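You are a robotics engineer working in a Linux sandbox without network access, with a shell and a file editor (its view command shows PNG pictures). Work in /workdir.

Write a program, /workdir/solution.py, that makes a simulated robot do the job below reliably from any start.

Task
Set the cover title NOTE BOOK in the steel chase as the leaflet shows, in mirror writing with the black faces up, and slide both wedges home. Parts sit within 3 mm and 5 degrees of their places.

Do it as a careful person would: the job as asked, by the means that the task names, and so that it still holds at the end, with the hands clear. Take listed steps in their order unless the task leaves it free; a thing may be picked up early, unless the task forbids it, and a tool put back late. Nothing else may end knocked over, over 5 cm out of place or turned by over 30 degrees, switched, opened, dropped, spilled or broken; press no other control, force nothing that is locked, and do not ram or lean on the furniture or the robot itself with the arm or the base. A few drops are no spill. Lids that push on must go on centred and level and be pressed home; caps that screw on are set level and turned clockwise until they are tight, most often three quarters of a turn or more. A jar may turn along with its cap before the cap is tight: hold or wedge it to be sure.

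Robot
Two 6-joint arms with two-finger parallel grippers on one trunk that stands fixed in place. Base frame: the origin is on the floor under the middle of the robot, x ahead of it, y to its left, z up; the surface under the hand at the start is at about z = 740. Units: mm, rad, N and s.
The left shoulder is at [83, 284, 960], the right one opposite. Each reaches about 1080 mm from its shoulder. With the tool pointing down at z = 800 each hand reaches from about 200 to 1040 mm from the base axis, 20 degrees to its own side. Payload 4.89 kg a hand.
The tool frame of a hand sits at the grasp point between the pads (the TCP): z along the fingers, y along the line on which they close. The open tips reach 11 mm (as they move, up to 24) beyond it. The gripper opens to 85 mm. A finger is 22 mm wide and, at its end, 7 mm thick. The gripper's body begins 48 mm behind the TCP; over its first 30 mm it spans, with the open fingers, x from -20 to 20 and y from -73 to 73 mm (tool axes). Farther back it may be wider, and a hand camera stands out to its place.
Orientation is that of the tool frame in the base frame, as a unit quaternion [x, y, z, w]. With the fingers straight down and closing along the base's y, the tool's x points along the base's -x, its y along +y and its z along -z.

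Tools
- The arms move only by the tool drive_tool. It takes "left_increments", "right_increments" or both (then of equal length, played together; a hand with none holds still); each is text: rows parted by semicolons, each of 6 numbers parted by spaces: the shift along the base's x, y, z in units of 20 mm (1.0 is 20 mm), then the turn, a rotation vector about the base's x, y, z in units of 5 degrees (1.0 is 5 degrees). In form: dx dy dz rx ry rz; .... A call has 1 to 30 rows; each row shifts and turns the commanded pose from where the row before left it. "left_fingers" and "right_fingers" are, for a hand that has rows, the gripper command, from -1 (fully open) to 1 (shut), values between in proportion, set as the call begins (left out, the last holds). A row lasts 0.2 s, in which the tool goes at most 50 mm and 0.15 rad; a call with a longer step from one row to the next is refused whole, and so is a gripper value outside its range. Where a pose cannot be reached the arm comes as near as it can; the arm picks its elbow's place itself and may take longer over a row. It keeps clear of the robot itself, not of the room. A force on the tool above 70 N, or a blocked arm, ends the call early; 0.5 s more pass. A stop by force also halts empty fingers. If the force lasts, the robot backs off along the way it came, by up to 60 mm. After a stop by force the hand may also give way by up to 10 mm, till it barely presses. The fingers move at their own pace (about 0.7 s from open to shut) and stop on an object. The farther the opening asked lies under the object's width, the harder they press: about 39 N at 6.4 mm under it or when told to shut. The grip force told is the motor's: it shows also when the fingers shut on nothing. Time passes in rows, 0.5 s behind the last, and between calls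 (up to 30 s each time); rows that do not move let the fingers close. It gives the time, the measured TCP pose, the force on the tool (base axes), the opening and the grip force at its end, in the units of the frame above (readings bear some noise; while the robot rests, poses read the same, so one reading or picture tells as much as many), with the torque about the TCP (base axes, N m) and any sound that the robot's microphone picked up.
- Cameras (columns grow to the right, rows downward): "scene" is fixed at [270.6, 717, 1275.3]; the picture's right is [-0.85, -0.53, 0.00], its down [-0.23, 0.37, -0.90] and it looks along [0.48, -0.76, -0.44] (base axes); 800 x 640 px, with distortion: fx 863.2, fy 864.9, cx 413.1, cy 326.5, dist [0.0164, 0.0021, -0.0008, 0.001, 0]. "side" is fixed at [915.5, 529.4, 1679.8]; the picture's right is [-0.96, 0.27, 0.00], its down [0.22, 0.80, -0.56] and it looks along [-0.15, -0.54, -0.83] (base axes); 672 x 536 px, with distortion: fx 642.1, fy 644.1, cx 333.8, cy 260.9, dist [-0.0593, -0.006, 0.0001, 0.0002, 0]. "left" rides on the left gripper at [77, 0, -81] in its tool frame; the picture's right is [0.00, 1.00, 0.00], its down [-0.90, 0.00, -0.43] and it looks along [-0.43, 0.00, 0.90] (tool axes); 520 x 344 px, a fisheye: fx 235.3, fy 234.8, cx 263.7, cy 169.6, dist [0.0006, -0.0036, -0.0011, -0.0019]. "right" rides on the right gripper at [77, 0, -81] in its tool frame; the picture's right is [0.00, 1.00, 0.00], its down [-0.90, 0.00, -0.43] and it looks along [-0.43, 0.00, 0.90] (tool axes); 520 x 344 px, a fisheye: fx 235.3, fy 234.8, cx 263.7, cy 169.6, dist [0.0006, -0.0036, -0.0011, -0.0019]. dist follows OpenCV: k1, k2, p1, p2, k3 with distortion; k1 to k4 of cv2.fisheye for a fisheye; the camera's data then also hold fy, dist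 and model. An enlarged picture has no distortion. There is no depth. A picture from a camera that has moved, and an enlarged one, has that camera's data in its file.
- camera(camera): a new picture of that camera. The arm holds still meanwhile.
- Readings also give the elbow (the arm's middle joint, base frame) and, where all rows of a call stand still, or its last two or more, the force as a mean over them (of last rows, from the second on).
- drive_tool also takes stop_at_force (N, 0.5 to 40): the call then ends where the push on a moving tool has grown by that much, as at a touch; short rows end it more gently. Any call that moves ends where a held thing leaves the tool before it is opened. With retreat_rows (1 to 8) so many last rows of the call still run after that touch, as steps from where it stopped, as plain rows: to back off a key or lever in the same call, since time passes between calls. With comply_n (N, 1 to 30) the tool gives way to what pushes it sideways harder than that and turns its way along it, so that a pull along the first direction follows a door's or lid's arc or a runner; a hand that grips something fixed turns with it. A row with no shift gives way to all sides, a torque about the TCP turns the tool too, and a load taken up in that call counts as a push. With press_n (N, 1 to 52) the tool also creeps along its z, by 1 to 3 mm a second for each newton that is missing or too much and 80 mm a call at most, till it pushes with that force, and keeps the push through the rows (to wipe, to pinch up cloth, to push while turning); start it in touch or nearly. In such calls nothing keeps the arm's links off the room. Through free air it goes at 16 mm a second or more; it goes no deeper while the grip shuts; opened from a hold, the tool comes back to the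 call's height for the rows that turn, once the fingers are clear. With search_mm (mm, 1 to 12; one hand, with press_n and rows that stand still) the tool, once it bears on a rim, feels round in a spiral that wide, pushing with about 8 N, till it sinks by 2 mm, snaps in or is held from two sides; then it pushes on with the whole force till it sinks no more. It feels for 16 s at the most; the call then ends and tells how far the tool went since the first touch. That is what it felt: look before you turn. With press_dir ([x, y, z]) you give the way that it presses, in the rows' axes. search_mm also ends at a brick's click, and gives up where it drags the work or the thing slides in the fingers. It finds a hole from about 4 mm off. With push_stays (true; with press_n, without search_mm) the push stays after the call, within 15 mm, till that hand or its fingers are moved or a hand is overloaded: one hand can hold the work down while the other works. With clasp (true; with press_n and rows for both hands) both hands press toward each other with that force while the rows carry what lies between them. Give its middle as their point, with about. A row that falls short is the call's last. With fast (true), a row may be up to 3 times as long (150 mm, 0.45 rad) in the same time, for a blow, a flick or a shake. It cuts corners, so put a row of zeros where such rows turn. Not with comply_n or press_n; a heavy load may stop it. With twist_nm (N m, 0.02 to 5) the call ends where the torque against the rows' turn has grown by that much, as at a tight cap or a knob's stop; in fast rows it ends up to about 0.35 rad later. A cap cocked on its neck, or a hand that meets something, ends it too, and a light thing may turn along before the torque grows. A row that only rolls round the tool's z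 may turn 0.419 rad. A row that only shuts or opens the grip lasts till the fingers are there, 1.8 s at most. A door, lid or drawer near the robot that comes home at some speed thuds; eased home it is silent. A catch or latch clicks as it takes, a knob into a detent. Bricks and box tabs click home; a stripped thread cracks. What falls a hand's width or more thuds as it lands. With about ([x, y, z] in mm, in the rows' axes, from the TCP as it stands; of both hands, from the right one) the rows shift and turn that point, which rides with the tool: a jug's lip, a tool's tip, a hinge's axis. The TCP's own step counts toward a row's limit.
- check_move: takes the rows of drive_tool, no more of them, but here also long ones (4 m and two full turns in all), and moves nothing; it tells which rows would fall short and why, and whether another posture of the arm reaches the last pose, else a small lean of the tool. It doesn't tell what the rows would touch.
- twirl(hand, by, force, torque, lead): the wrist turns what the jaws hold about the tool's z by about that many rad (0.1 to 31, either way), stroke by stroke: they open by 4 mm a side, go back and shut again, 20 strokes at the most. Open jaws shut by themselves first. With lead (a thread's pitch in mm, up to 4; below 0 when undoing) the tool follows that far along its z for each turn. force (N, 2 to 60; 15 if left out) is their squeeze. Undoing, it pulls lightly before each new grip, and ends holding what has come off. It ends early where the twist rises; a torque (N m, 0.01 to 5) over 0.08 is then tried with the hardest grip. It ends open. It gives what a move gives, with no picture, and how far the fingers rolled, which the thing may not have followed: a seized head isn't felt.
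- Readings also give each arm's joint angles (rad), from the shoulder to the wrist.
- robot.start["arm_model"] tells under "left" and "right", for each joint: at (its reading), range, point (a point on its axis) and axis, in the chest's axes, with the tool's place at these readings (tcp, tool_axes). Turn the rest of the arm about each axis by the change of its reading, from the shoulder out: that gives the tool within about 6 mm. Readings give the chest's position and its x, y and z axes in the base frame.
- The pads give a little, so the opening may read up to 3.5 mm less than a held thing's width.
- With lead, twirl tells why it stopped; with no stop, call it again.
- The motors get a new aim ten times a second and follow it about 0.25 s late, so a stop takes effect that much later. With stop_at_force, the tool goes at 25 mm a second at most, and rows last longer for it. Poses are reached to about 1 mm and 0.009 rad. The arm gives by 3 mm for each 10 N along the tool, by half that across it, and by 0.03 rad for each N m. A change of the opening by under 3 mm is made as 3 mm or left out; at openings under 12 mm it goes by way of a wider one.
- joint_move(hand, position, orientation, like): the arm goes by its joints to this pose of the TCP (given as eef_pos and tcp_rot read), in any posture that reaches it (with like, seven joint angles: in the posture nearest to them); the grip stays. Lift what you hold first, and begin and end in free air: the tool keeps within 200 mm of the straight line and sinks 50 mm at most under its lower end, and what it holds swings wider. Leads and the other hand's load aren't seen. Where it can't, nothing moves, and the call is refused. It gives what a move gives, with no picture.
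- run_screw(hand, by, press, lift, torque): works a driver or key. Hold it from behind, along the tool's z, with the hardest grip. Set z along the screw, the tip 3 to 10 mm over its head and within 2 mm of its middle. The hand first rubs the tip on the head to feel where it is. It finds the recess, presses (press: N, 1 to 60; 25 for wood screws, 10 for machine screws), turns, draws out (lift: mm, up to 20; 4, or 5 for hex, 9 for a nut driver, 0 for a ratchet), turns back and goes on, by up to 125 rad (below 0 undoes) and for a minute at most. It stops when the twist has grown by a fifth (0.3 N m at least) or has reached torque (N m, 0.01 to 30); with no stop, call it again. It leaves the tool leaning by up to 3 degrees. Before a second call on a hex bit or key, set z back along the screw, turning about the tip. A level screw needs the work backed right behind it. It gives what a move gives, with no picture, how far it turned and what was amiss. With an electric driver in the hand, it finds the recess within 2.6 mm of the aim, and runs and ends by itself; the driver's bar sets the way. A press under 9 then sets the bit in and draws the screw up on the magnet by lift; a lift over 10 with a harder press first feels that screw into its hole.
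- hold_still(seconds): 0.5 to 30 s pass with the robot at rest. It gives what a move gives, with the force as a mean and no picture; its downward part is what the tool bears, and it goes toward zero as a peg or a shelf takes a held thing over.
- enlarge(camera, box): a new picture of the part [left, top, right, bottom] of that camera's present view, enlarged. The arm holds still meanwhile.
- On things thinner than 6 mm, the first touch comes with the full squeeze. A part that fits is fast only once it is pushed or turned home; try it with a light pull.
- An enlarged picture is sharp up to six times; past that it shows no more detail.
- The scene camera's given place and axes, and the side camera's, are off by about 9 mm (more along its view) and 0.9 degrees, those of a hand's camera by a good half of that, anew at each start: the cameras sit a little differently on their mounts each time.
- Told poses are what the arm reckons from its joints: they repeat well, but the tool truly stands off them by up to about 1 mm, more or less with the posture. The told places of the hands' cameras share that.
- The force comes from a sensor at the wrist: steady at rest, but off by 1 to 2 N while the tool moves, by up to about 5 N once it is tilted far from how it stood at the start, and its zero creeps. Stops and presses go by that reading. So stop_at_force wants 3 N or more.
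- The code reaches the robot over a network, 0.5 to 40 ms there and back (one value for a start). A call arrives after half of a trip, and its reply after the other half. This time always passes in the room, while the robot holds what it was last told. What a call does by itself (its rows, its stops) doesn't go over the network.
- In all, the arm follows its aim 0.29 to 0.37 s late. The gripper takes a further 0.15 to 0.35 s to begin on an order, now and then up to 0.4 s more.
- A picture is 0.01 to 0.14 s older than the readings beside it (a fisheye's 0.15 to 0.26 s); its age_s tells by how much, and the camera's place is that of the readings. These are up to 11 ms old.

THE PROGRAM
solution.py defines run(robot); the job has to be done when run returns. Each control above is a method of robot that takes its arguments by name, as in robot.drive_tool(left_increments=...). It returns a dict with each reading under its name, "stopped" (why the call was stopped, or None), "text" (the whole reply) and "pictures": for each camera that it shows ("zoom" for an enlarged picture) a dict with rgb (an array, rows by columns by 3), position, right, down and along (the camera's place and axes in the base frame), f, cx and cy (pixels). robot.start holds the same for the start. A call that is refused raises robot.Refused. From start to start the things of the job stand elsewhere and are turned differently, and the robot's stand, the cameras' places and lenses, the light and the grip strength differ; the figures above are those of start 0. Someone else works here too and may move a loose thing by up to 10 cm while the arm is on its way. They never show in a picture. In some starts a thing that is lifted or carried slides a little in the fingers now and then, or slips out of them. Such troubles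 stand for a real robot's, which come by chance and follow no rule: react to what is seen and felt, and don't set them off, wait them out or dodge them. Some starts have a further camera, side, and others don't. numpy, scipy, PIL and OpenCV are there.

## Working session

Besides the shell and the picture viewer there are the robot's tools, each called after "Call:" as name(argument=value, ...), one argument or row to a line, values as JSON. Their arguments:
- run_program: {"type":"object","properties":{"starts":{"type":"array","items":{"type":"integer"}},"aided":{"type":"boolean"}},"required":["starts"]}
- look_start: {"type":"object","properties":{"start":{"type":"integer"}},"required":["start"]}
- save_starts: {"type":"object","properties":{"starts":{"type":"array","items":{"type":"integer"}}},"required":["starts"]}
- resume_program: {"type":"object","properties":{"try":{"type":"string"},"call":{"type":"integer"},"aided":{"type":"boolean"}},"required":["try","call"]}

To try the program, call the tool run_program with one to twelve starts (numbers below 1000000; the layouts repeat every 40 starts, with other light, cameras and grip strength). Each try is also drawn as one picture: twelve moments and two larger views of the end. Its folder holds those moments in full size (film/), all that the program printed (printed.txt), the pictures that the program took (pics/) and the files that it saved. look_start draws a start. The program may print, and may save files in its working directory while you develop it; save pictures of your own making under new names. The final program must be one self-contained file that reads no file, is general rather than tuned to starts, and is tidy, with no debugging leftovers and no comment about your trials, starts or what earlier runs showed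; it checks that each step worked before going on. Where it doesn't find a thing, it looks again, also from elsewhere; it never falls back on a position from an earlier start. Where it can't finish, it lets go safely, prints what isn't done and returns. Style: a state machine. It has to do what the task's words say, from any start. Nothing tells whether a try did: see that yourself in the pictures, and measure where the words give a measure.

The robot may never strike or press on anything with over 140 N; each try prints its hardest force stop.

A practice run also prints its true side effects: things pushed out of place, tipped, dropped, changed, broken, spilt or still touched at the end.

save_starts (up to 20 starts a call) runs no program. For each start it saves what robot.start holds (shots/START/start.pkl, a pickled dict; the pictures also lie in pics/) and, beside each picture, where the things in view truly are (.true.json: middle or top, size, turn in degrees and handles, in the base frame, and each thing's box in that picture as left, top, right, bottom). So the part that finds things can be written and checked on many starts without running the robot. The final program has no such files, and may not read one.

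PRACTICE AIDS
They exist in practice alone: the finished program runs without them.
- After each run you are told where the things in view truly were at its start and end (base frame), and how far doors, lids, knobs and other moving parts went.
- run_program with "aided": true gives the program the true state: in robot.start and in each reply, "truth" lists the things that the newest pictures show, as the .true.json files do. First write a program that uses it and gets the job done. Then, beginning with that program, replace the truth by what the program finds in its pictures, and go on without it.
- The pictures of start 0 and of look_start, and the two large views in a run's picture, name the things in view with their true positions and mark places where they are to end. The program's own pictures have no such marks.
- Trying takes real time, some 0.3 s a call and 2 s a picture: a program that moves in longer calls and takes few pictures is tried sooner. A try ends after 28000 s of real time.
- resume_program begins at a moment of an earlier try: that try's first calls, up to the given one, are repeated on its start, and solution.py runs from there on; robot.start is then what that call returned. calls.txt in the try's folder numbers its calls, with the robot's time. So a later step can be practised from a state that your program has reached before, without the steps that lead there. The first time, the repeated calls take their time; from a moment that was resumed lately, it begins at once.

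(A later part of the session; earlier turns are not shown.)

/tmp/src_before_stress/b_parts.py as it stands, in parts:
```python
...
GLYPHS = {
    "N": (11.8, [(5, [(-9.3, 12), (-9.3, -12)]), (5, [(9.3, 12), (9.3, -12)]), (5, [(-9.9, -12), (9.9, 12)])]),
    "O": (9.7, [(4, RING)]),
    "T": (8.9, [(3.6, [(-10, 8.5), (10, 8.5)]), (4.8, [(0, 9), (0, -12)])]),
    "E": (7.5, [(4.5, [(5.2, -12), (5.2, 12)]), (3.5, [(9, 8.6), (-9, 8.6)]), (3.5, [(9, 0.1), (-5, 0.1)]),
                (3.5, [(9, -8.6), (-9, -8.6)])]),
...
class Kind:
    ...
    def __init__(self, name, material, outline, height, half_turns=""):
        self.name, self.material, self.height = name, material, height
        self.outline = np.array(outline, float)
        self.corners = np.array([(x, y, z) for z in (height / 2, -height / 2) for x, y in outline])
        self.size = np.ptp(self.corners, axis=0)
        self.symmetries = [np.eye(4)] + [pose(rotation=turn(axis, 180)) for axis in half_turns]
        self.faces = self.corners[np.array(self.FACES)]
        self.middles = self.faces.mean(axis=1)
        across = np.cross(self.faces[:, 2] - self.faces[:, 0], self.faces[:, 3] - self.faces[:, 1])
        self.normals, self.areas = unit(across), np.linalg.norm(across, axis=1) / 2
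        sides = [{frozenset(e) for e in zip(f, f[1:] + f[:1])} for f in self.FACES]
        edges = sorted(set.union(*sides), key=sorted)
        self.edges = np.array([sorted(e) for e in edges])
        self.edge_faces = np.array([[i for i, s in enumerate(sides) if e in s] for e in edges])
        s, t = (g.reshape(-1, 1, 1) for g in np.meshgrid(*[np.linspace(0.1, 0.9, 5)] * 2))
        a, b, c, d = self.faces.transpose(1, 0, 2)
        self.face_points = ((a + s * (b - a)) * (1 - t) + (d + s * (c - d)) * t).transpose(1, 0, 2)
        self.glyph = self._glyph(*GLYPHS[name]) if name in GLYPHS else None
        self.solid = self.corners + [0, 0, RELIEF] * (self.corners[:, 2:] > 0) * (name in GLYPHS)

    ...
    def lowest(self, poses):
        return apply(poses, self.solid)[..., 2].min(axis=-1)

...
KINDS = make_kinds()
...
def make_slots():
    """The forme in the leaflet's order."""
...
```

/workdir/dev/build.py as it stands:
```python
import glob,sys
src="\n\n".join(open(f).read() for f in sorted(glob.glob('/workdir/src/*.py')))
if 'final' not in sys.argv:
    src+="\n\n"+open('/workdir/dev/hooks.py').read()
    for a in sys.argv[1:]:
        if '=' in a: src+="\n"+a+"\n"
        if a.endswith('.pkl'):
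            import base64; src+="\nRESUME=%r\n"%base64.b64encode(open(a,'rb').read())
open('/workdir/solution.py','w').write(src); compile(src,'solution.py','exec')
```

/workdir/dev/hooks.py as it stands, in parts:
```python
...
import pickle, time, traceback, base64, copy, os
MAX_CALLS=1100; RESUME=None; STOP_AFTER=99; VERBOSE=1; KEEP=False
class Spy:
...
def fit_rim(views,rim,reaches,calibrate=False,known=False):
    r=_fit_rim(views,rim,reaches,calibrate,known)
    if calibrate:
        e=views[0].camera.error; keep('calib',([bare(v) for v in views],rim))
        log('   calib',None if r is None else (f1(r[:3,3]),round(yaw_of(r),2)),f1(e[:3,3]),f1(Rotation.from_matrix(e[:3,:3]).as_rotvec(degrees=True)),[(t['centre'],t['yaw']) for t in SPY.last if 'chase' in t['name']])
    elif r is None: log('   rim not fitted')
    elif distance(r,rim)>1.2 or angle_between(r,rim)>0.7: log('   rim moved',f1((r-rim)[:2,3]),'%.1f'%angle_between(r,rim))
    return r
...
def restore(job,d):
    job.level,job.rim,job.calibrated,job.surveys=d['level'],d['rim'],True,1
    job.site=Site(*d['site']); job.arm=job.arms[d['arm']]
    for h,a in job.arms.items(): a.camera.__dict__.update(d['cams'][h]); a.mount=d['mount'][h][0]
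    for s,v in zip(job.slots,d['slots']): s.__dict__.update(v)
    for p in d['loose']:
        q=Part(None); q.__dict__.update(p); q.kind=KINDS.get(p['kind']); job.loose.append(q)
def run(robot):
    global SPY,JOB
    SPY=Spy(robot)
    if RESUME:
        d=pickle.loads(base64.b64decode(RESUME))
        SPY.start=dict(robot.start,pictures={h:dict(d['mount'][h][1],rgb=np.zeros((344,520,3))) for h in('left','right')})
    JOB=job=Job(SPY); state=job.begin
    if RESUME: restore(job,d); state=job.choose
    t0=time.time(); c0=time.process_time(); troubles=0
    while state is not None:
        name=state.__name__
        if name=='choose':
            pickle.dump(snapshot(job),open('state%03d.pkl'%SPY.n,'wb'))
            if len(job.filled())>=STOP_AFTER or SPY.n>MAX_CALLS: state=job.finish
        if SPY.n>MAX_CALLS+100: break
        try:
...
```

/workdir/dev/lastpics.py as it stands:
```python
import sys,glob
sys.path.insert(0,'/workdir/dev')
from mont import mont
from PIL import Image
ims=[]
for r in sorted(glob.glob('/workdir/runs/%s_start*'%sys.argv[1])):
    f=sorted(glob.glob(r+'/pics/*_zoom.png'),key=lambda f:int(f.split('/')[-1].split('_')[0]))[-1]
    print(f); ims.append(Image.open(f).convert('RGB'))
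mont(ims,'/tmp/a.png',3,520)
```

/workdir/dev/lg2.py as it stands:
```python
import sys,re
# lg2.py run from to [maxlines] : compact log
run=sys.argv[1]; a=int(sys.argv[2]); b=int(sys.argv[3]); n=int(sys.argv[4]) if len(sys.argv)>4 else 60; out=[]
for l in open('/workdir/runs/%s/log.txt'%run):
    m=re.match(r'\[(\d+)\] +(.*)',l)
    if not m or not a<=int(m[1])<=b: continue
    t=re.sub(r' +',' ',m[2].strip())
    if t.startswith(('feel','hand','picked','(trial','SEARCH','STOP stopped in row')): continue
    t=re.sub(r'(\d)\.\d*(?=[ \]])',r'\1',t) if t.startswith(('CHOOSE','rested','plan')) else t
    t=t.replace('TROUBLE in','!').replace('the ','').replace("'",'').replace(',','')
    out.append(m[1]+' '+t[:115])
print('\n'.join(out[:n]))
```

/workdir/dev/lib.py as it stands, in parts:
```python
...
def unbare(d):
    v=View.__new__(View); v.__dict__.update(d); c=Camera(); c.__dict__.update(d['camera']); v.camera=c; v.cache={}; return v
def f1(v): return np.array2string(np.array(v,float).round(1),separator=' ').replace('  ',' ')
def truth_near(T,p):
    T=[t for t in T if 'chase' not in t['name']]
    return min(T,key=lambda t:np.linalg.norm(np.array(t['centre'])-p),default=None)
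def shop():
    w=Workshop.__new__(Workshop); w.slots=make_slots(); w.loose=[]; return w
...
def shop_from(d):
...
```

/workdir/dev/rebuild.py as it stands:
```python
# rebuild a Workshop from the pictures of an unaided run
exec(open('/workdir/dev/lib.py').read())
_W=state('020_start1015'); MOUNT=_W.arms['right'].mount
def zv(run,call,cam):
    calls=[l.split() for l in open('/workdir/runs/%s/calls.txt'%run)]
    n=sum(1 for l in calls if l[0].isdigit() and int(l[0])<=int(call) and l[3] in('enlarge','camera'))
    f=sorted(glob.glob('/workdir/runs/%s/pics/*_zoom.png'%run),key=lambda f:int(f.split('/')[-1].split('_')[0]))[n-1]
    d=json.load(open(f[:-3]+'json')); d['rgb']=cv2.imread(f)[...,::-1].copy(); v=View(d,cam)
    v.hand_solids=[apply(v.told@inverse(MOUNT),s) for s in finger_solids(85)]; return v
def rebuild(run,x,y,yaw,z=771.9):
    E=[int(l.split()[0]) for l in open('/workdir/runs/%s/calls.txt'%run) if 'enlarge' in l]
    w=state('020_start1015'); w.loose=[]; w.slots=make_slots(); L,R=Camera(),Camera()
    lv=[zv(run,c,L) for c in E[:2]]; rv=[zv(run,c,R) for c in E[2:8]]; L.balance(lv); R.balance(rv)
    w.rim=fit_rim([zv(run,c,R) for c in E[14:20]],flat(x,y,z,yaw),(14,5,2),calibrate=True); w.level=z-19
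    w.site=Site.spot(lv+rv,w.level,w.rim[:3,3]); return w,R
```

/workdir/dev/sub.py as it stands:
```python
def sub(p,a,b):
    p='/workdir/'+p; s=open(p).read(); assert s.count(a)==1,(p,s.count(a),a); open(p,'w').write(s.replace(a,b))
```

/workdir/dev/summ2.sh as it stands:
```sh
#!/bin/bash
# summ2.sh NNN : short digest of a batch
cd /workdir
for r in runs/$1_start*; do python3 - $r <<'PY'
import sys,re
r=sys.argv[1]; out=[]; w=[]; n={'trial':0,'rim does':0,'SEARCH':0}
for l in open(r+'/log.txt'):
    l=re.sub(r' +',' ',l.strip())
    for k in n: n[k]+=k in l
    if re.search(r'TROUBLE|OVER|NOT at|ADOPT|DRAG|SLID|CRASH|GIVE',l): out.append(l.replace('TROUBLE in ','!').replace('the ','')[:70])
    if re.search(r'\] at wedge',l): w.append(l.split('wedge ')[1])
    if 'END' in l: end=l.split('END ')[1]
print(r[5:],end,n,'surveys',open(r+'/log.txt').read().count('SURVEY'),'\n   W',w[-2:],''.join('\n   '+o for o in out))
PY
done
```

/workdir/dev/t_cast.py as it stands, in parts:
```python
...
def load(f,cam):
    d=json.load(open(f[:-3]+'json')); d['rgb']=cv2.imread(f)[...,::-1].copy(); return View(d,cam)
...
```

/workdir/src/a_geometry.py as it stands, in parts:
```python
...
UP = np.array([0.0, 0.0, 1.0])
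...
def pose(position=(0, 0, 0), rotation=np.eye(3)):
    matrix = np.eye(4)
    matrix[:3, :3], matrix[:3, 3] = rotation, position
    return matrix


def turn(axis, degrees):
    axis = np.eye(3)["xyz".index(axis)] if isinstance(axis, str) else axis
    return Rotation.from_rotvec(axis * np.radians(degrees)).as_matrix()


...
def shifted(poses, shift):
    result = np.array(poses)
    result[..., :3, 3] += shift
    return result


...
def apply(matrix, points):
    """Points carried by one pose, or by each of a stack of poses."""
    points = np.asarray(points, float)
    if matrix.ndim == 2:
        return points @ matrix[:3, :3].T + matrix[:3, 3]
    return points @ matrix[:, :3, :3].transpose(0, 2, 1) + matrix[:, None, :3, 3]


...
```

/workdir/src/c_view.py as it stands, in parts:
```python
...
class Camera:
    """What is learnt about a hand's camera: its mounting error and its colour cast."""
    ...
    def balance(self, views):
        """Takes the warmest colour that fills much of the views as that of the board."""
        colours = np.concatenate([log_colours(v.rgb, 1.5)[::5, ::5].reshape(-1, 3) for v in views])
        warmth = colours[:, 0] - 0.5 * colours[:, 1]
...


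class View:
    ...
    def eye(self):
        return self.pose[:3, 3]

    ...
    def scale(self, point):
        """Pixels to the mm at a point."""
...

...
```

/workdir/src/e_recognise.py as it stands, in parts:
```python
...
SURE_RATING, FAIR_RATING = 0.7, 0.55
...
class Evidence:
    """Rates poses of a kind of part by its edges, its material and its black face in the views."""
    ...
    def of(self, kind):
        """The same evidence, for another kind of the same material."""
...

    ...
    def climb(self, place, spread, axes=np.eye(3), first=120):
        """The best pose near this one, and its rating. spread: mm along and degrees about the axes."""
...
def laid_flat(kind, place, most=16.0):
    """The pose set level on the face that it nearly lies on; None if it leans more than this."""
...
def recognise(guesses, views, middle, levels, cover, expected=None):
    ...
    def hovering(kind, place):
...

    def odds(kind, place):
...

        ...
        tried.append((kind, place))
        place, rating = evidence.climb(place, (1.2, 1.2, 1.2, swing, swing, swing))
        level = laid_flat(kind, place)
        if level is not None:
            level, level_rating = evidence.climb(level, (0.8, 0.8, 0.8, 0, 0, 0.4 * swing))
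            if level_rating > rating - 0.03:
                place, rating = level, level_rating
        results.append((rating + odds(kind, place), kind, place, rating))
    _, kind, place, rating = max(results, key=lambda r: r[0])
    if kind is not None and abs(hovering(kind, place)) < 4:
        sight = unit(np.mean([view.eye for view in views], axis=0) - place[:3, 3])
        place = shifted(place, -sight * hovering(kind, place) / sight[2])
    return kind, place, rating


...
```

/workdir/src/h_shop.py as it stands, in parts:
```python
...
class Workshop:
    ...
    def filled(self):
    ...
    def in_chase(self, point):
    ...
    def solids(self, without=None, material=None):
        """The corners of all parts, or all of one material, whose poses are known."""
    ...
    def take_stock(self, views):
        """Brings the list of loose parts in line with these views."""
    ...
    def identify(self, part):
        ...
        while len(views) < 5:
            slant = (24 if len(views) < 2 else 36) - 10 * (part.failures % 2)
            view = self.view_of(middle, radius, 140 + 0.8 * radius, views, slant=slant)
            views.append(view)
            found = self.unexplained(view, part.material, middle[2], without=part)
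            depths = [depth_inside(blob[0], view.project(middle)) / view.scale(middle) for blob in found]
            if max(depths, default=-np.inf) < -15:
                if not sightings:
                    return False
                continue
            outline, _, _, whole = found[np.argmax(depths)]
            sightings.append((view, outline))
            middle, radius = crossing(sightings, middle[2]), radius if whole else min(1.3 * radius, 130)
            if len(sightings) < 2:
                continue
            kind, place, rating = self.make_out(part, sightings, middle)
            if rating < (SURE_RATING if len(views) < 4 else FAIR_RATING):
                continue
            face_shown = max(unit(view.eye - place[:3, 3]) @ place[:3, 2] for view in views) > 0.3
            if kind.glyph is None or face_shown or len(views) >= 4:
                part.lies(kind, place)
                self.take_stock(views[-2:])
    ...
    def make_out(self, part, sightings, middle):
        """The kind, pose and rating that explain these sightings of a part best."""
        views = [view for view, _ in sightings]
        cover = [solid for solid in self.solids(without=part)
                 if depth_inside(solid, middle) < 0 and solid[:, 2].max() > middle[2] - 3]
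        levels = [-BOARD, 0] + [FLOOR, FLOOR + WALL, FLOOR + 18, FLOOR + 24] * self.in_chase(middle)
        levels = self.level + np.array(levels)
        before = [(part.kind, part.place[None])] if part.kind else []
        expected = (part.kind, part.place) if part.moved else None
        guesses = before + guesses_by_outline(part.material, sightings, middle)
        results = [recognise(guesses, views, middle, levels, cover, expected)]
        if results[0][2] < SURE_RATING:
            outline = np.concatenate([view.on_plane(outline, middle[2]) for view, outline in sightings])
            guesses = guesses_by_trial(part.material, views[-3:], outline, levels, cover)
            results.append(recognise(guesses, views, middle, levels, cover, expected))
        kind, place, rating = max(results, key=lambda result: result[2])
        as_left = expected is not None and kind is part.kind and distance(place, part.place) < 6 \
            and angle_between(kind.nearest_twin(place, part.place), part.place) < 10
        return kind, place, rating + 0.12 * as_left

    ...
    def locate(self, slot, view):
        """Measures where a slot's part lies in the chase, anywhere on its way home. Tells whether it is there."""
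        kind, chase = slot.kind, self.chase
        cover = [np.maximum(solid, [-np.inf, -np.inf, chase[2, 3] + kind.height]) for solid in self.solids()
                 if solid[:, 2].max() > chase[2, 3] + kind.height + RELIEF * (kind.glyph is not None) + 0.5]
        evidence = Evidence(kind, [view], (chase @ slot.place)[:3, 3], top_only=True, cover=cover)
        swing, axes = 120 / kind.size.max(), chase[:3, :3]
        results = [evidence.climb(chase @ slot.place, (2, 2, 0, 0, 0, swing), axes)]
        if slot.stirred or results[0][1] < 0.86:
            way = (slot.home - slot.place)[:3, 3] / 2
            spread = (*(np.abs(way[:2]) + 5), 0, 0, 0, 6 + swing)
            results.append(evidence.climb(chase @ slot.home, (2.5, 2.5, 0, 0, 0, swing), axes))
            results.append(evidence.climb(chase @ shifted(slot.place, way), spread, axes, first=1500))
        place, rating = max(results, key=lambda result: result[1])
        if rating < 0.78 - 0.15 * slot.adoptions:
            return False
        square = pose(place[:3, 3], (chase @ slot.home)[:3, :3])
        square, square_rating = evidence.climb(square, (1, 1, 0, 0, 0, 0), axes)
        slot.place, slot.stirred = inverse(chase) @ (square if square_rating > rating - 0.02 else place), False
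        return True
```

View /tmp/a.png

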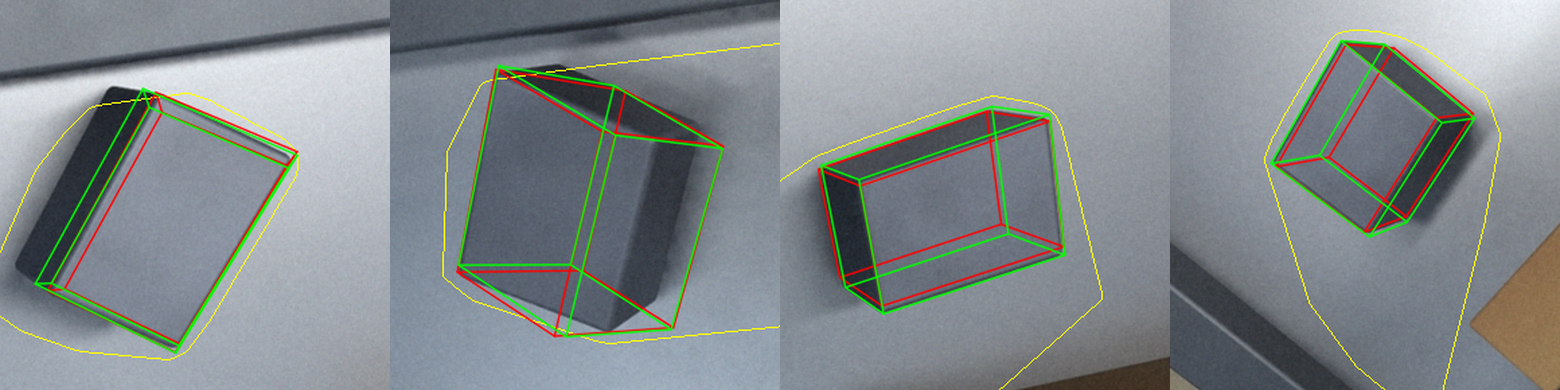

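```bash
cd /workdir; export OMP_NUM_THREADS=1 OPENBLAS_NUM_THREADS=1; cp -r src dev/src_024; cat dev/t_rec.py; python3 - <<'EOF'
import sys; sys.path.insert(0,'dev')
from sub import sub
sub('src/b_parts.py','''        self.faces = self.corners[np.array(self.FACES)]
''','''        self.rolls = [pose(rotation=turn(axis, 90)) for axis, others in zip("xy", ([1, 2], [0, 2]))
                      if np.ptp(self.size[others]) < 2.5 and name not in GLYPHS]  # turns that hardly show
        self.faces = self.corners[np.array(self.FACES)]
''')
sub('src/e_recognise.py','''    _, kind, place, rating = max(results, key=lambda r: r[0])
    if kind is not None and abs''','''    _, kind, place, _ = max(results, key=lambda r: r[0])
    for roll in [np.eye(4), *kind.rolls] if kind is not None and kind.rolls else []:
        level = laid_flat(kind, place @ roll, 90)
        level = shifted(level, -hovering(kind, level) * UP)
        level, rating = evidence.of(kind).climb(level, (6, 6, 0.8, 0, 0, 400 / kind.size.max()), first=2500)
        results.append((rating + odds(kind, level), kind, level, rating))
    _, kind, place, rating = max(results, key=lambda r: r[0])
    if kind is not None and abs''')
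EOF
python3 dev/t_roll.py | grep -v "^    "; ls runs/*/*_rec.pkl 2>/dev/null | cut -d/ -f2 | uniq -c
```

```text
# old-format rec pickles: (m,[(view,outline)],levels,expected,truth)
exec(open('/workdir/dev/lib.py').read())
import time,multiprocessing as mp
cv2.setNumThreads(1)
def one(f):
    m,S,lv,e,T=pickle.load(open(f,'rb'))[:5]; S=[(unbare(v),o) for v,o in S]; V=[v for v,_ in S]
    S2=[]
    for v,o in S:
        b=max(blobs(v,m,lv[0]+20,~v.free()),key=lambda b:depth_inside(b[0],o.mean(0)),default=None)
        S2.append((v,o if b is None else b[0]))
    t0=time.time()
    if 'trial' in sys.argv:
        g=guesses_by_trial(m,V,V[0].on_plane(S2[0][1],crossing(S2,lv[0]+18)[2]),lv,[])
    else: g=guesses_by_outline(m,S2,lv[0]+18)
    k,P,r=recognise(g,V,lv,[]); dt=time.time()-t0
    if k is None: return f,m,None
    c=apply(P,[0,0,1.5*(k.glyph is not None)]); t=truth_near(T,c)
    tilt=np.degrees(np.arccos(np.clip(P[2,2],-1,1)))
    if t is None or k.name=='wedge': return f,k.name,r,tilt,None,dt
    return f,k.name,r,tilt,(t['name'],c-t['centre'],(yaw_of(P)-t['yaw']+90)%180-90,t['tilt']),dt,sum(len(p) for _,p in g)
fs=[]
for a in sys.argv[1:]:
    if ':' in a: run,n=a.split(':'); fs+=[f for f in sorted(glob.glob('/workdir/runs/%s/*_rec.pkl'%run)) if int(f.split('/')[-1].split('_')[0])<int(n)]
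if 'trial' in sys.argv: fs=fs[::3]
import collections; R=collections.defaultdict(list)
with mp.Pool(2) as p:
    for x in p.imap(one,fs):
        if x[2] is None: print(x); continue
        f,n,r,tilt,t,dt=x[:6]; bad=False
        if t:
            bad=t[0].split()[-1].lower()!=n.split()[-1].lower() or np.abs(t[1][:2]).max()>1.8 or (t[3]<30 and abs(t[2])>2.5) or min(abs(tilt-t[3]),abs(180-tilt-t[3]))>5 or (n.endswith('stick') and abs(tilt-t[3])>5)
        if bad or r<0.66: print(f[14:],n,'r%.2f tilt %.0f'%(r,tilt),t and (t[0],f1(t[1]),round(t[2],1),t[3]),'BAD'*int(bad),x[6:])
        if not bad: R[n].append((r,dt))
for n,a in R.items(): a=np.array(a); print(n,len(a),'r',f1(np.percentile(a[:,0],[0,10,50])*100),'t %.1f'%a[:,1].mean())
[ 731.4 -169.7 771.9]
(97, 99) spacer r0.94 [618.6 -64.7 762.4] face 1 low 752.9
(111, 113) spacer r0.96 [ 594.4 -160.2 750.4] face 0 low 740.9
(124, 126) spacer r0.98 [ 587.3 -163.  750.4] face 0 low 740.9
(138, 140) spacer r0.93 [ 685.4 -158.4 768.4] face 5 low 759.9
(152, 154) spacer r0.87 [ 743.5 -206.2 768.4] face 5 low 759.9
      3 011_start8
     28 012_start8
     36 013_start0
     33 013_start16
    386 013_start25
    141 013_start27
     22 013_start29
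     23 013_start5
     40 014_start0
     37 014_start16
     25 014_start21
     41 014_start25
     29 014_start27
     30 014_start29
      2 015_start21
     27 016_start12
     30 016_start19
     33 016_start26
     38 016_start28
     33 016_start31
     34 016_start32
     30 016_start33
     28 016_start35
     41 016_start7
     31 016_start74
     38 017_start123
     29 017_start164
     29 017_start205
     36 017_start246
     28 017_start288
     30 017_start329
     29 017_start370
     27 017_start41
     29 017_start411
     29 017_start453
     27 017_start494
     40 017_start82
     57 018_start535
     40 018_start577
    102 018_start618
     33 018_start660
    154 018_start702
    134 018_start743
     57 018_start784
     40 018_start830
    108 019_start1015
     53 019_start1057
     36 019_start876
     38 019_start917
    120 019_start958
     37 019_start999
      3 021_start1404
```

```bash
cd /workdir; export OMP_NUM_THREADS=1 OPENBLAS_NUM_THREADS=1; cat > dev/t_roll2.py <<'EOF'
exec(open('/workdir/dev/lib.py').read())
import multiprocessing as mp, collections
cv2.setNumThreads(1)
ROLLS={n:k.rolls for n,k in KINDS.items()}
def one(f):
    d=pickle.load(open(f,'rb'))
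    if len(d)!=6 or d[0] not in('lead','beech'): return None
    m,S,snap,i,T,middle=d
    try: w=shop_from(snap)
    except Exception as e: return None
    S=[(unbare(v),o) for v,o in S]; part=w.loose[i]; out=[]
    for new in (0,1):
        for n,k in KINDS.items(): k.rolls=ROLLS[n] if new else []
        k,P,r=w.make_out(part,S,middle); t=truth_near(T,P[:3,3])
        if k.name=='block' or t is None: return None
        h=np.ptp(apply(P,k.corners)[:,2]); th=np.diff(t['foot_top_z'])[0]
        e=P[:3,3]-t['centre']; bad=np.abs(e[:2]).max()>2 or abs(h-th)>1.4 or t['name'].split()[-1]!=k.name
        out.append((k.name,r,bad,'r%.2f d%s h%.1f/%.0f'%(r,f1(e),h,th),w.in_chase(middle)))
    return f[14:],out
fs=[f for f in sorted(glob.glob('/workdir/runs/01[4-9]_*/*_rec.pkl'))]
C=collections.Counter()
with mp.Pool(2) as p:
    for x in p.imap(one,fs):
        if x is None: continue
        f,(a,b)=x; C[a[0],'n']+=1
        for tag,o in(('old',a),('new',b)): C[o[0],tag+' bad accepted']+=bool(o[2] and o[1]>=0.7); C[o[0],tag+' good accepted']+=bool(not o[2] and o[1]>=0.7)
        if (a[2] and a[1]>=.7) or (b[2] and b[1]>=.7): print(f[:-8],a[0],'CH'*a[4],'old','BAD'*int(a[2]),a[3],'| new','BAD'*int(b[2]),b[3])
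print(sorted(C.items()))
EOF
timeout 570 python3 dev/t_roll2.py 2>&1 | tail -40
```

```text
016_start33/068 bar  old BAD r0.92 d[ 0.4 -0.3 1.9] h20.1/18 | new BAD r0.92 d[ 0.4 -0.3 1.9] h20.1/18
019_start958/119 spacer CH old  r0.83 d[-0.6 0.7 1.4] h19.0/19 | new BAD r0.71 d[-3.6 0.9 -1.6] h25.0/19
019_start999/127 spacer CH old BAD r0.76 d[-2.7 0.3 -0.8] h25.0/19 | new BAD r0.76 d[-2.7 0.3 -0.8] h25.0/19
[(('bar', 'n'), 73), (('bar', 'new bad accepted'), 1), (('bar', 'new good accepted'), 47), (('bar', 'old bad accepted'), 1), (('bar', 'old good accepted'), 47), (('spacer', 'n'), 229), (('spacer', 'new bad accepted'), 2), (('spacer', 'new good accepted'), 210), (('spacer', 'old bad accepted'), 1), (('spacer', 'old good accepted'), 211)]
```

```bash
cd /workdir; export OMP_NUM_THREADS=1 OPENBLAS_NUM_THREADS=1; python3 - <<'EOF'
import sys; sys.path.insert(0,'dev')
from sub import sub
sub('src/b_parts.py','''        self.rolls = [pose(rotation=turn(axis, 90)) for axis, others in zip("xy", ([1, 2], [0, 2]))
                      if np.ptp(self.size[others]) < 2.5 and name not in GLYPHS]  # turns that hardly show
''','''        swaps = [np.eye(3)[list(order)] for order in itertools.permutations(range(3))]
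        self.rolls = [pose(rotation=swap * np.linalg.det(swap)) for swap in swaps  # turns of a box that hardly show
                      if half_turns == "xyz" and np.abs(swap @ self.size - self.size).max() < 9]
''')
sub('src/e_recognise.py','''    for roll in [np.eye(4), *kind.rolls] if kind is not None and kind.rolls else []:
''','''    for roll in kind.rolls if kind else []:
''')
EOF
sed -i "s/if k.name=='block' or t is None: return None/if t is None: return None/" dev/t_roll2.py
(timeout 1500 python3 dev/t_roll2.py > /tmp/roll2.txt 2>&1 &) ; python3 dev/t_roll.py | grep -v "^    "; sleep 500; cat /tmp/roll2.txt
```

```text
[ 731.4 -169.7 771.9]
(97, 99) spacer r0.94 [618.6 -64.7 762.4] face 1 low 752.9
(111, 113) spacer r0.96 [ 594.4 -160.2 750.4] face 0 low 740.9
(124, 126) spacer r0.98 [ 587.3 -163.  750.4] face 0 low 740.9
(138, 140) spacer r0.93 [ 685.4 -158.4 768.4] face 5 low 759.9
(152, 154) spacer r0.87 [ 743.5 -206.2 768.4] face 5 low 759.9
```

```bash
cd /workdir; export OMP_NUM_THREADS=1 OPENBLAS_NUM_THREADS=1; for i in $(seq 50); do pgrep -f t_roll2 >/dev/null || break; sleep 8; done; cat /tmp/roll2.txt; cat > dev/t_roll3.py <<'EOF'
exec(open('/workdir/dev/rebuild.py').read())
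import multiprocessing as mp, collections
cv2.setNumThreads(1)
def test(w,slot,view):
    kind,chase=slot.kind,w.chase
    cover=[np.maximum(s,[-np.inf,-np.inf,chase[2,3]+kind.height]) for s in w.solids() if s[:,2].max()>chase[2,3]+kind.height+0.5]
    ev=Evidence(kind,[view],(chase@slot.place)[:3,3],top_only=True,cover=cover); out=[]
    for roll in kind.rolls:
        P=slot.place@roll; P=shifted(P,-kind.lowest(P)*UP)
        out.append(ev.climb(chase@P,(2,2,0,0,0,60/kind.size.max()),chase[:3,:3])[1])
    return out[0],max(out[1:])
def one(f):
    v,rim,pl,T=pickle.load(open(f,'rb')); w=shop(); w.rim=rim; v=unbare(v)
    for i,p in pl: w.slots[i].place=p
    n=len(w.filled()); res=[]
    for i in (0,2,8):
        s=w.slots[i]
        if s.place is not None and n-1-i<=1 and w.locate(s,v): res.append((s.kind.name,n-1-i,*test(w,s,v),f[14:]))
    return res
run='024_start2003'; w,R=rebuild(run,731,-170,-90)
E=[int(l.split()[0]) for l in open('/workdir/runs/%s/calls.txt'%run) if 'enlarge' in l]
for s in w.slots[:3]: s.place=s.home
for c in [e for e in E if e>=172][:40]:
    v=zv(run,c,R); rim=fit_rim([v],w.rim,(5,2))
    if rim is None or not 1.6<v.scale(rim[:3,3])<2.6: continue
    if c<180: w.slots[2].place=shifted(w.slots[2].home,[0,-15,0]); w.slots[2].stirred=True
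    ok=w.locate(w.slots[2],v); print('rolled',c,ok,f1(np.array(test(w,w.slots[2],v))*100))
D=collections.defaultdict(list)
with mp.Pool(2) as p:
    for r in p.imap(one,sorted(glob.glob('/workdir/runs/01[467]_*/*_check.pkl'))):
        for x in r: D[x[:2]].append(x[2:])
for k,a in D.items():
    d=np.array([x[0]-x[1] for x in a]); print(k,len(a),'own-rolled pct 0,5,50',f1(np.percentile(d,[0,5,50])*100),a[d.argmin()][2])
EOF
timeout 170 python3 dev/t_roll3.py > /tmp/roll3.txt 2>&1; cat /tmp/roll3.txt
```

```text
016_start33/068 bar  old BAD r0.92 d[ 0.4 -0.3 1.9] h20.1/18 | new BAD r0.92 d[ 0.4 -0.3 1.9] h20.1/18
017_start205/075 block  old BAD r0.77 d[0.6 1.7 2.3] h32.6/31 | new BAD r0.77 d[0.6 1.7 2.3] h32.6/31
017_start453/052 block  old BAD r0.83 d[-0.4 1.  2.1] h35.8/34 | new BAD r0.83 d[-0.4 1.  2.1] h35.8/34
018_start660/307 spacer CH old  r0.98 d[ 0. -0.7 1.2] h17.0/17 | new BAD r0.74 d[-1.8 2.1 -5.8] h17.0/17
019_start958/119 spacer CH old  r0.83 d[-0.6 0.7 1.4] h19.0/19 | new BAD r0.76 d[-2.7 -0. -4.6] h19.0/19
019_start999/127 spacer CH old BAD r0.76 d[-2.7 0.3 -0.8] h25.0/19 | new  r0.92 d[0.5 0.4 2.2] h19.0/19
[(('bar', 'n'), 73), (('bar', 'new bad accepted'), 1), (('bar', 'new good accepted'), 47), (('bar', 'old bad accepted'), 1), (('bar', 'old good accepted'), 47), (('block', 'n'), 81), (('block', 'new bad accepted'), 2), (('block', 'new good accepted'), 45), (('block', 'old bad accepted'), 2), (('block', 'old good accepted'), 45), (('spacer', 'n'), 229), (('spacer', 'new bad accepted'), 2), (('spacer', 'new good accepted'), 210), (('spacer', 'old bad accepted'), 1), (('spacer', 'old good accepted'), 211)]
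rolled 172 True [86. 87.7]
rolled 177 True [86.1 88.6]
rolled 183 True [93.7 96.4]
rolled 189 True [87.4 91.3]
rolled 294 True [96.7 96.7]
rolled 300 True [96.9 97.1]
('bar', 0) 28 own-rolled pct 0,5,50 [4.9 5.2 5.6] 016_start35/072_check.pkl
('bar', 1) 28 own-rolled pct 0,5,50 [4. 4.4 5.6] 016_start35/096_check.pkl
('spacer', 0) 61 own-rolled pct 0,5,50 [0.6 2.3 5.8] 016_start31/285_check.pkl
('spacer', 1) 56 own-rolled pct 0,5,50 [ 7.5 8.9 11.4] 016_start12/348_check.pkl
```

```bash
cd /workdir; export OMP_NUM_THREADS=1 OPENBLAS_NUM_THREADS=1; python3 - <<'EOF'
import sys; sys.path.insert(0,'dev')
from sub import sub
sub('src/h_shop.py','        if results[0][2] < SURE_RATING:\n','        if results[0][2] < SURE_RATING or self.in_chase(middle):\n')
sub('src/h_shop.py','''            return False
        square = pose(''','''            return False
        for rolled in (place @ roll for roll in kind.rolls[1:] if slot.stirred):
            rolled = shifted(rolled, (chase[2, 3] - kind.lowest(rolled)) * UP)
            if evidence.climb(rolled, (2, 2, 0, 0, 0, swing / 2), axes)[1] > rating + 0.01 + 0.02 * slot.adoptions:
                return False
        square = pose(''')
sub('src/h_shop.py','''"""Measures where a slot's part lies in the chase, anywhere on its way home. Tells whether it is there."""''','''"""Measures where a slot's part lies, anywhere on its way home. Tells whether it is there, the right way up."""''')
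sub('dev/hooks.py',"if RESUME: restore(job,d); state=job.choose","if RESUME: restore(job,d); state=getattr(job,FIRST)")
sub('dev/hooks.py',"MAX_CALLS=1100;","FIRST='choose'; MAX_CALLS=1100;")
EOF
awk 'length>120' src/*.py
cat > dev/mk2003.py <<'EOF'
exec(open('/workdir/dev/rebuild.py').read())
run='024_start2003'; w,R=rebuild(run,731,-170,-90)
E=[int(l.split()[0]) for l in open('/workdir/runs/%s/calls.txt'%run) if 'enlarge' in l]
L=Camera(); lv=[zv(run,c,L) for c in E[:2]]; L.balance(lv)
fit_rim([zv(run,c,L) for c in E[8:14]],w.rim,(14,5,2),calibrate=True,known=True)
w.take_stock(lv+[zv(run,c,R) for c in E[2:8]])
w.loose=[p for p in w.loose if p.material!='beech' and np.linalg.norm(p.middle[:2]-[618,-65])>20]
print([(p.material,*p.middle[:2].astype(int).tolist()) for p in w.loose])
for s in w.slots[:3]: s.place=s.home
w.slots[2].stirred=True
d=pickle.load(open(sorted(glob.glob('/workdir/runs/020_start1015/state*.pkl'))[0],'rb'))
for h in('left','right'):
    j=json.load(open('/workdir/runs/%s/pics/000_%s.json'%(run,h))); d['mount'][h][1].update({k:j[k] for k in('f','cx','cy')})
d.update(level=w.level,site=(w.site.board,w.site.table),rim=w.rim,cams=dict(left=L.__dict__,right=R.__dict__),arm='right',
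  slots=[{k:getattr(s,k) for k in('place','pushes','full_pushes','stirred','stops','adoptions')} for s in w.slots],loose=[dict(p.__dict__,kind=None) for p in w.loose])
pickle.dump(d,open('/workdir/dev/s2003.pkl','wb'))
EOF
python3 dev/mk2003.py && python3 dev/build.py "FIRST='check'" dev/s2003.pkl
grep -h "slipped\|CHOOSE" runs/01[467]_*/log.txt runs/020_*/log.txt | awk '/CHOOSE/{s=$3; if($3==0&&$NF==1&&line!=""){print line; line=""}} /slipped/{line=line" "s} END{print line}' | tr '\n' ';'
```

```text
[('orange', 884, -247), ('orange', 902, -47), ('brass', 590, -249), ('brass', 731, 208), ('brass', 634, -13), ('brass', 788, 88), ('brass', 774, 149), ('brass', 843, 207), ('brass', 858, -408), ('brass', 880, 8), ('brass', 896, 3), ('brass', 901, 99), ('walnut', 638, -491), ('walnut', 727, -355), ('lead', 855, 117)]
 16 11 2 9 12 12 2 11 13 12 12 3 6 7 8 6 6 3 16 8 8 10 13 11 2 4 4 6 3 3 8 3 6;
```

Call:
resume_program(
  try="024_start2003",
  call=182,
  aided=true,
)

```text
start 2003: the program ran to its end; ended at 1678 s after 589 calls; force stops 0; side effects: none; picture: runs/025_start2003/film.png
truly, at the start (base frame, mm): steel chase middle [731.0, -170.0, 761.0], turned -90.0 degrees; long beech bar middle [824.0, -519.0, 761.0], turned -167.0 degrees; short beech block middle [576.0, -396.0, 749.0], turned 34.0 degrees; lead spacer middle [618.0, -65.0, 761.0], turned 166.0 degrees; brass letter e middle [730.0, 208.0, 764.0], turned 102.0 degrees; brass letter t middle [902.0, 99.0, 764.0], turned 11.0 degrees; brass letter o middle [844.0, 206.0, 764.0], turned -135.0 degrees; brass letter n middle [588.0, -249.0, 753.0], turned 29.0 degrees; lead spacer middle [852.0, 115.0, 761.0], turned 28.0 degrees; brass letter k middle [883.0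, 8.0, 764.0], turned 37.0 degrees; brass letter o middle [773.0, 149.0, 764.0], turned -85.0 degrees; brass letter o middle [633.0, -14.0, 764.0], turned -113.0 degrees; brass letter b middle [789.0, 89.0, 764.0], turned 14.0 degrees; brass line rule middle [856.0, -409.0, 764.0], turned 28.0 degrees; short tapered stick middle [638.0, -486.0, 761.0], turned 155.0 degrees; long tapered stick middle [724.0, -346.0, 761.0], turned 143.0 degrees
truly, at the end (base frame, mm): steel chase middle [731.0, -170.0, 761.0], turned -90.0 degrees; long beech bar middle [786.0, -151.0, 768.0], turned -90.0 degrees; short beech block middle [747.0, -100.0, 768.0], turned 90.0 degrees; lead spacer middle [764.0, -123.0, 768.0], turned -90.0 degrees; brass letter e middle [764.0, -140.0, 771.0], turned -90.0 degrees; brass letter t middle [764.0, -159.0, 771.0], turned -90.0 degrees; brass letter o middle [730.0, -188.0, 771.0], turned 90.0 degrees; brass letter n middle [764.0, -205.0, 771.0], turned 90.0 degrees; lead spacer middle [730.0, -123.0, 768.0], turned 90.0 degrees; brass letter k middle [730.0, -143.0, 771.0], turned -90.0 degrees; brass letter o middle [730.0, -166.0, 771.0], turned -90.0 degrees; brass letter o middle [764.0, -181.0, 771.0], turned 90.0 degrees; brass letter b middle [730.0, -209.0, 771.0], turned -90.0 degrees; brass line rule middle [747.0, -165.0, 771.0], turned -90.0 degrees; short tapered stick middle [757.0, -229.0, 768.0], turned -90.0 degrees; long tapered stick middle [697.0, -151.0, 768.0], turned -90.0 degrees
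The forme is set and locked.
```

```bash
cd /workdir; python3 dev/lg2.py 025_start2003 0 105 45 | cut -c1-150; dev/summ2.sh 025
```

```text
2 NOT at spacer r0.97 [ 0. -0.] 0.0deg | T spacer d[0.9 1.8 2.4] yaw-29.9 tilt 90
4 at spacer r0.88 [2.1 0.5] 0.0deg | T spacer d[ 0.8 -0.3 2.4] yaw-30.0 tilt 90
7 push spacer u 0
9 NOT at spacer r0.98 [2.1 0.5] 0.0deg | T spacer d[ 0.1 -0.3 2.4] yaw-29.9 tilt 90
11 NOT at spacer r0.91 [2.1 0.5] 0.0deg | T spacer d[ 0.8 -0.3 2.4] yaw-29.8 tilt 90
11 CHOOSE 2 spacer [ 763 -125 769] e 1
15 rec 2 r spacer r0.98 [ 763.9 -124.7 768.4] yaw 65 face 3 tilt 90 low 759.9 | T spacer d[0.9 0.3 1.4] yaw-55.1 tilt 
19 DRAG [ 738. -143.5 768.4] 0
19 CHOOSE 2 spacer [ 738 -143 768] e 2
23 rec 2 r spacer r0.92 [ 737.5 -142.5 768.4] yaw -129 face 3 tilt 90 low 759.9 | T spacer d[ 0.5 -0.5 1.4] yaw-81.2 t
23 stock +[(le 755 -167 699)]
23 plan right face 0 merit 1 w 25 open 39 lean 30 tip [ 0 0 -5]
31 rested [ 509 -150 750]
31 CHOOSE 2 spacer [ 755 -167 764] e 3
37 CHOOSE 2 spacer [ 509 -150 750] e 4
41 rec 2 r spacer r1.07 [ 509.2 -151.3 750.4] yaw 90 face 1 tilt 0 low 740.9
41 plan right face None merit 2 w 25 open 39 lean 0 tip [-7 0 -5]
58 push spacer v 1
60 at spacer r0.95 [0. 0.2] 0.0deg | T spacer d[ 0.7 -0.5 1.4] yaw+0.1 tilt 180
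60 CHOOSE 3 E [ 590 -249 752] e 1
64 rec 2 r N r0.88 [ 589.6 -249.9 753.9] yaw -43 face 3 tilt 90 low 740.9 | T n d[ 0.2 -0.4 0.9] yaw-72.3 tilt 90
66 rec 3 r N r0.85 [ 589.8 -249.9 753.9] yaw 144 face 3 tilt 90 low 740.9 | T n d[ 0.4 -0.5 0.9] yaw-64.5 tilt 90
66 CHOOSE 3 E [634 -13 764] e 2
70 rec 2 r O r0.87 [633.5 -13.8 763.4] yaw -113 face 1 tilt 0 low 752.9 | T o d[0.5 0.2 0.9] yaw-0.1 tilt 0
70 CHOOSE 3 E [881 8 764] e 3
75 rec 2 l K r0.82 [883.1 9.4 763.4] yaw 38 face 1 tilt 0 low 752.9 | T k d[0.1 1.4 0.9] yaw+0.7 tilt 0
75 stock -[(br 896 3 123)]
75 CHOOSE 3 E [788 88 764] e 4
79 rec 2 l B r0.91 [788.8 90.4 763.4] yaw 14 face 1 tilt 0 low 752.9 | T b d[-0.2 1.4 0.9] yaw+0.0 tilt 0
79 CHOOSE 3 E [731 208 764] e 5
83 rec 2 l E r0.86 [729.9 209.2 763.4] yaw 102 face 1 tilt 0 low 752.9 | T e d[-0.1 1.2 0.9] yaw-0.2 tilt 0
84 plan right face 1 merit 2 w 18 open 32 lean 15 tip [ 0 -2 -0]
93 rested [509 75 751]
93 CHOOSE 3 E [509 75 751] e 6
97 rec 2 r E r0.99 [509.6 74.9 751.4] yaw -90 face 1 tilt 0 low 740.9 | T e d[ 0.6 -0.1 0.9] yaw-0.0 tilt 0
97 plan right face None merit 2 w 25 open 39 lean 0 tip [ 5 0 -5]
101 ! pick : part slipped out of fingers
025_start2003 calls 589 pics 118 sim 1678.4 real 1284 cpu 182 troubles 2 {'trial': 5, 'rim does': 0, 'SEARCH': 3} surveys 0 
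   W ['r1.00 [-0.7 -0.1] 0.0deg', 'r1.00 [ 0. -1.3] 0.0deg'] 
   [2] NOT at spacer r0.97 [ 0. -0.] 0.0deg | T spacer d[0.9 1.8 2.4] yaw
   [9] NOT at spacer r0.98 [2.1 0.5] 0.0deg | T spacer d[ 0.1 -0.3 2.4] y
   [11] NOT at spacer r0.91 [2.1 0.5] 0.0deg | T spacer d[ 0.8 -0.3 2.4] 
   [19] DRAG [ 738. -143.5 768.4] 0
   [101] !pick : part slipped out of fingers
   [542] !carry : part slipped out of fingers
```

```bash
cd /workdir; export OMP_NUM_THREADS=1 OPENBLAS_NUM_THREADS=1; cat > dev/t_roll4.py <<'EOF'
src=open('/workdir/dev/t_roll3.py').read(); exec(src[:src.index('def one')])
run='024_start2003'; w,R=rebuild(run,731,-170,-90)
E=[int(l.split()[0]) for l in open('/workdir/runs/%s/calls.txt'%run) if 'enlarge' in l]
for c in [e for e in E if 200<e<360]:
    v=zv(run,c,R); rim=fit_rim([v],w.rim,(5,2))
    if rim is None or not 1.6<v.scale(rim[:3,3])<2.6: continue
    w.slots=make_slots()
    for s in w.slots[:3]: s.place=s.home
    for s in w.slots[3:7]:
        s.place=shifted(s.home,[1.8,0,0])
        if not w.locate(s,v): s.place=None; break
    w.locate(w.slots[2],v); print('rolled',c,'filled',len(w.filled()),f1(np.array(test(w,w.slots[2],v))*100))
EOF
python3 dev/t_roll4.py
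```

```text
rolled 294 filled 4 [94.5 92.8]
rolled 300 filled 4 [94.8 93.1]
rolled 351 filled 5 [94.7 92.8]
rolled 357 filled 5 [94.9 92.9]
```

```bash
cd /workdir; python3 - <<'EOF'
import sys; sys.path.insert(0,'dev')
from sub import sub
sub('src/h_shop.py','> rating + 0.01 + 0.02 * slot.adoptions:','> rating + 0.03 * slot.adoptions:')
EOF
awk 'length>120' src/*.py; python3 dev/build.py final; diff solution.py dev/final_024.py; cp solution.py dev/final_026.py
```

```text
167,169d166
<         swaps = [np.eye(3)[list(order)] for order in itertools.permutations(range(3))]
<         self.rolls = [pose(rotation=swap * np.linalg.det(swap)) for swap in swaps  # turns of a box that hardly show
<                       if half_turns == "xyz" and np.abs(swap @ self.size - self.size).max() < 9]
941,946d937
<     _, kind, place, _ = max(results, key=lambda r: r[0])
<     for roll in kind.rolls if kind else []:
<         level = laid_flat(kind, place @ roll, 90)
<         level = shifted(level, -hovering(kind, level) * UP)
<         level, rating = evidence.of(kind).climb(level, (6, 6, 0.8, 0, 0, 400 / kind.size.max()), first=2500)
<         results.append((rating + odds(kind, level), kind, level, rating))
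1700c1691
<         if results[0][2] < SURE_RATING or self.in_chase(middle):
---
>         if results[0][2] < SURE_RATING:
1735c1726
<         """Measures where a slot's part lies, anywhere on its way home. Tells whether it is there, the right way up."""
---
>         """Measures where a slot's part lies in the chase, anywhere on its way home. Tells whether it is there."""
1750,1753d1740
<         for rolled in (place @ roll for roll in kind.rolls[1:] if slot.stirred):
<             rolled = shifted(rolled, (chase[2, 3] - kind.lowest(rolled)) * UP)
<             if evidence.climb(rolled, (2, 2, 0, 0, 0, swing / 2), axes)[1] > rating + 0.03 * slot.adoptions:
<                 return False
```

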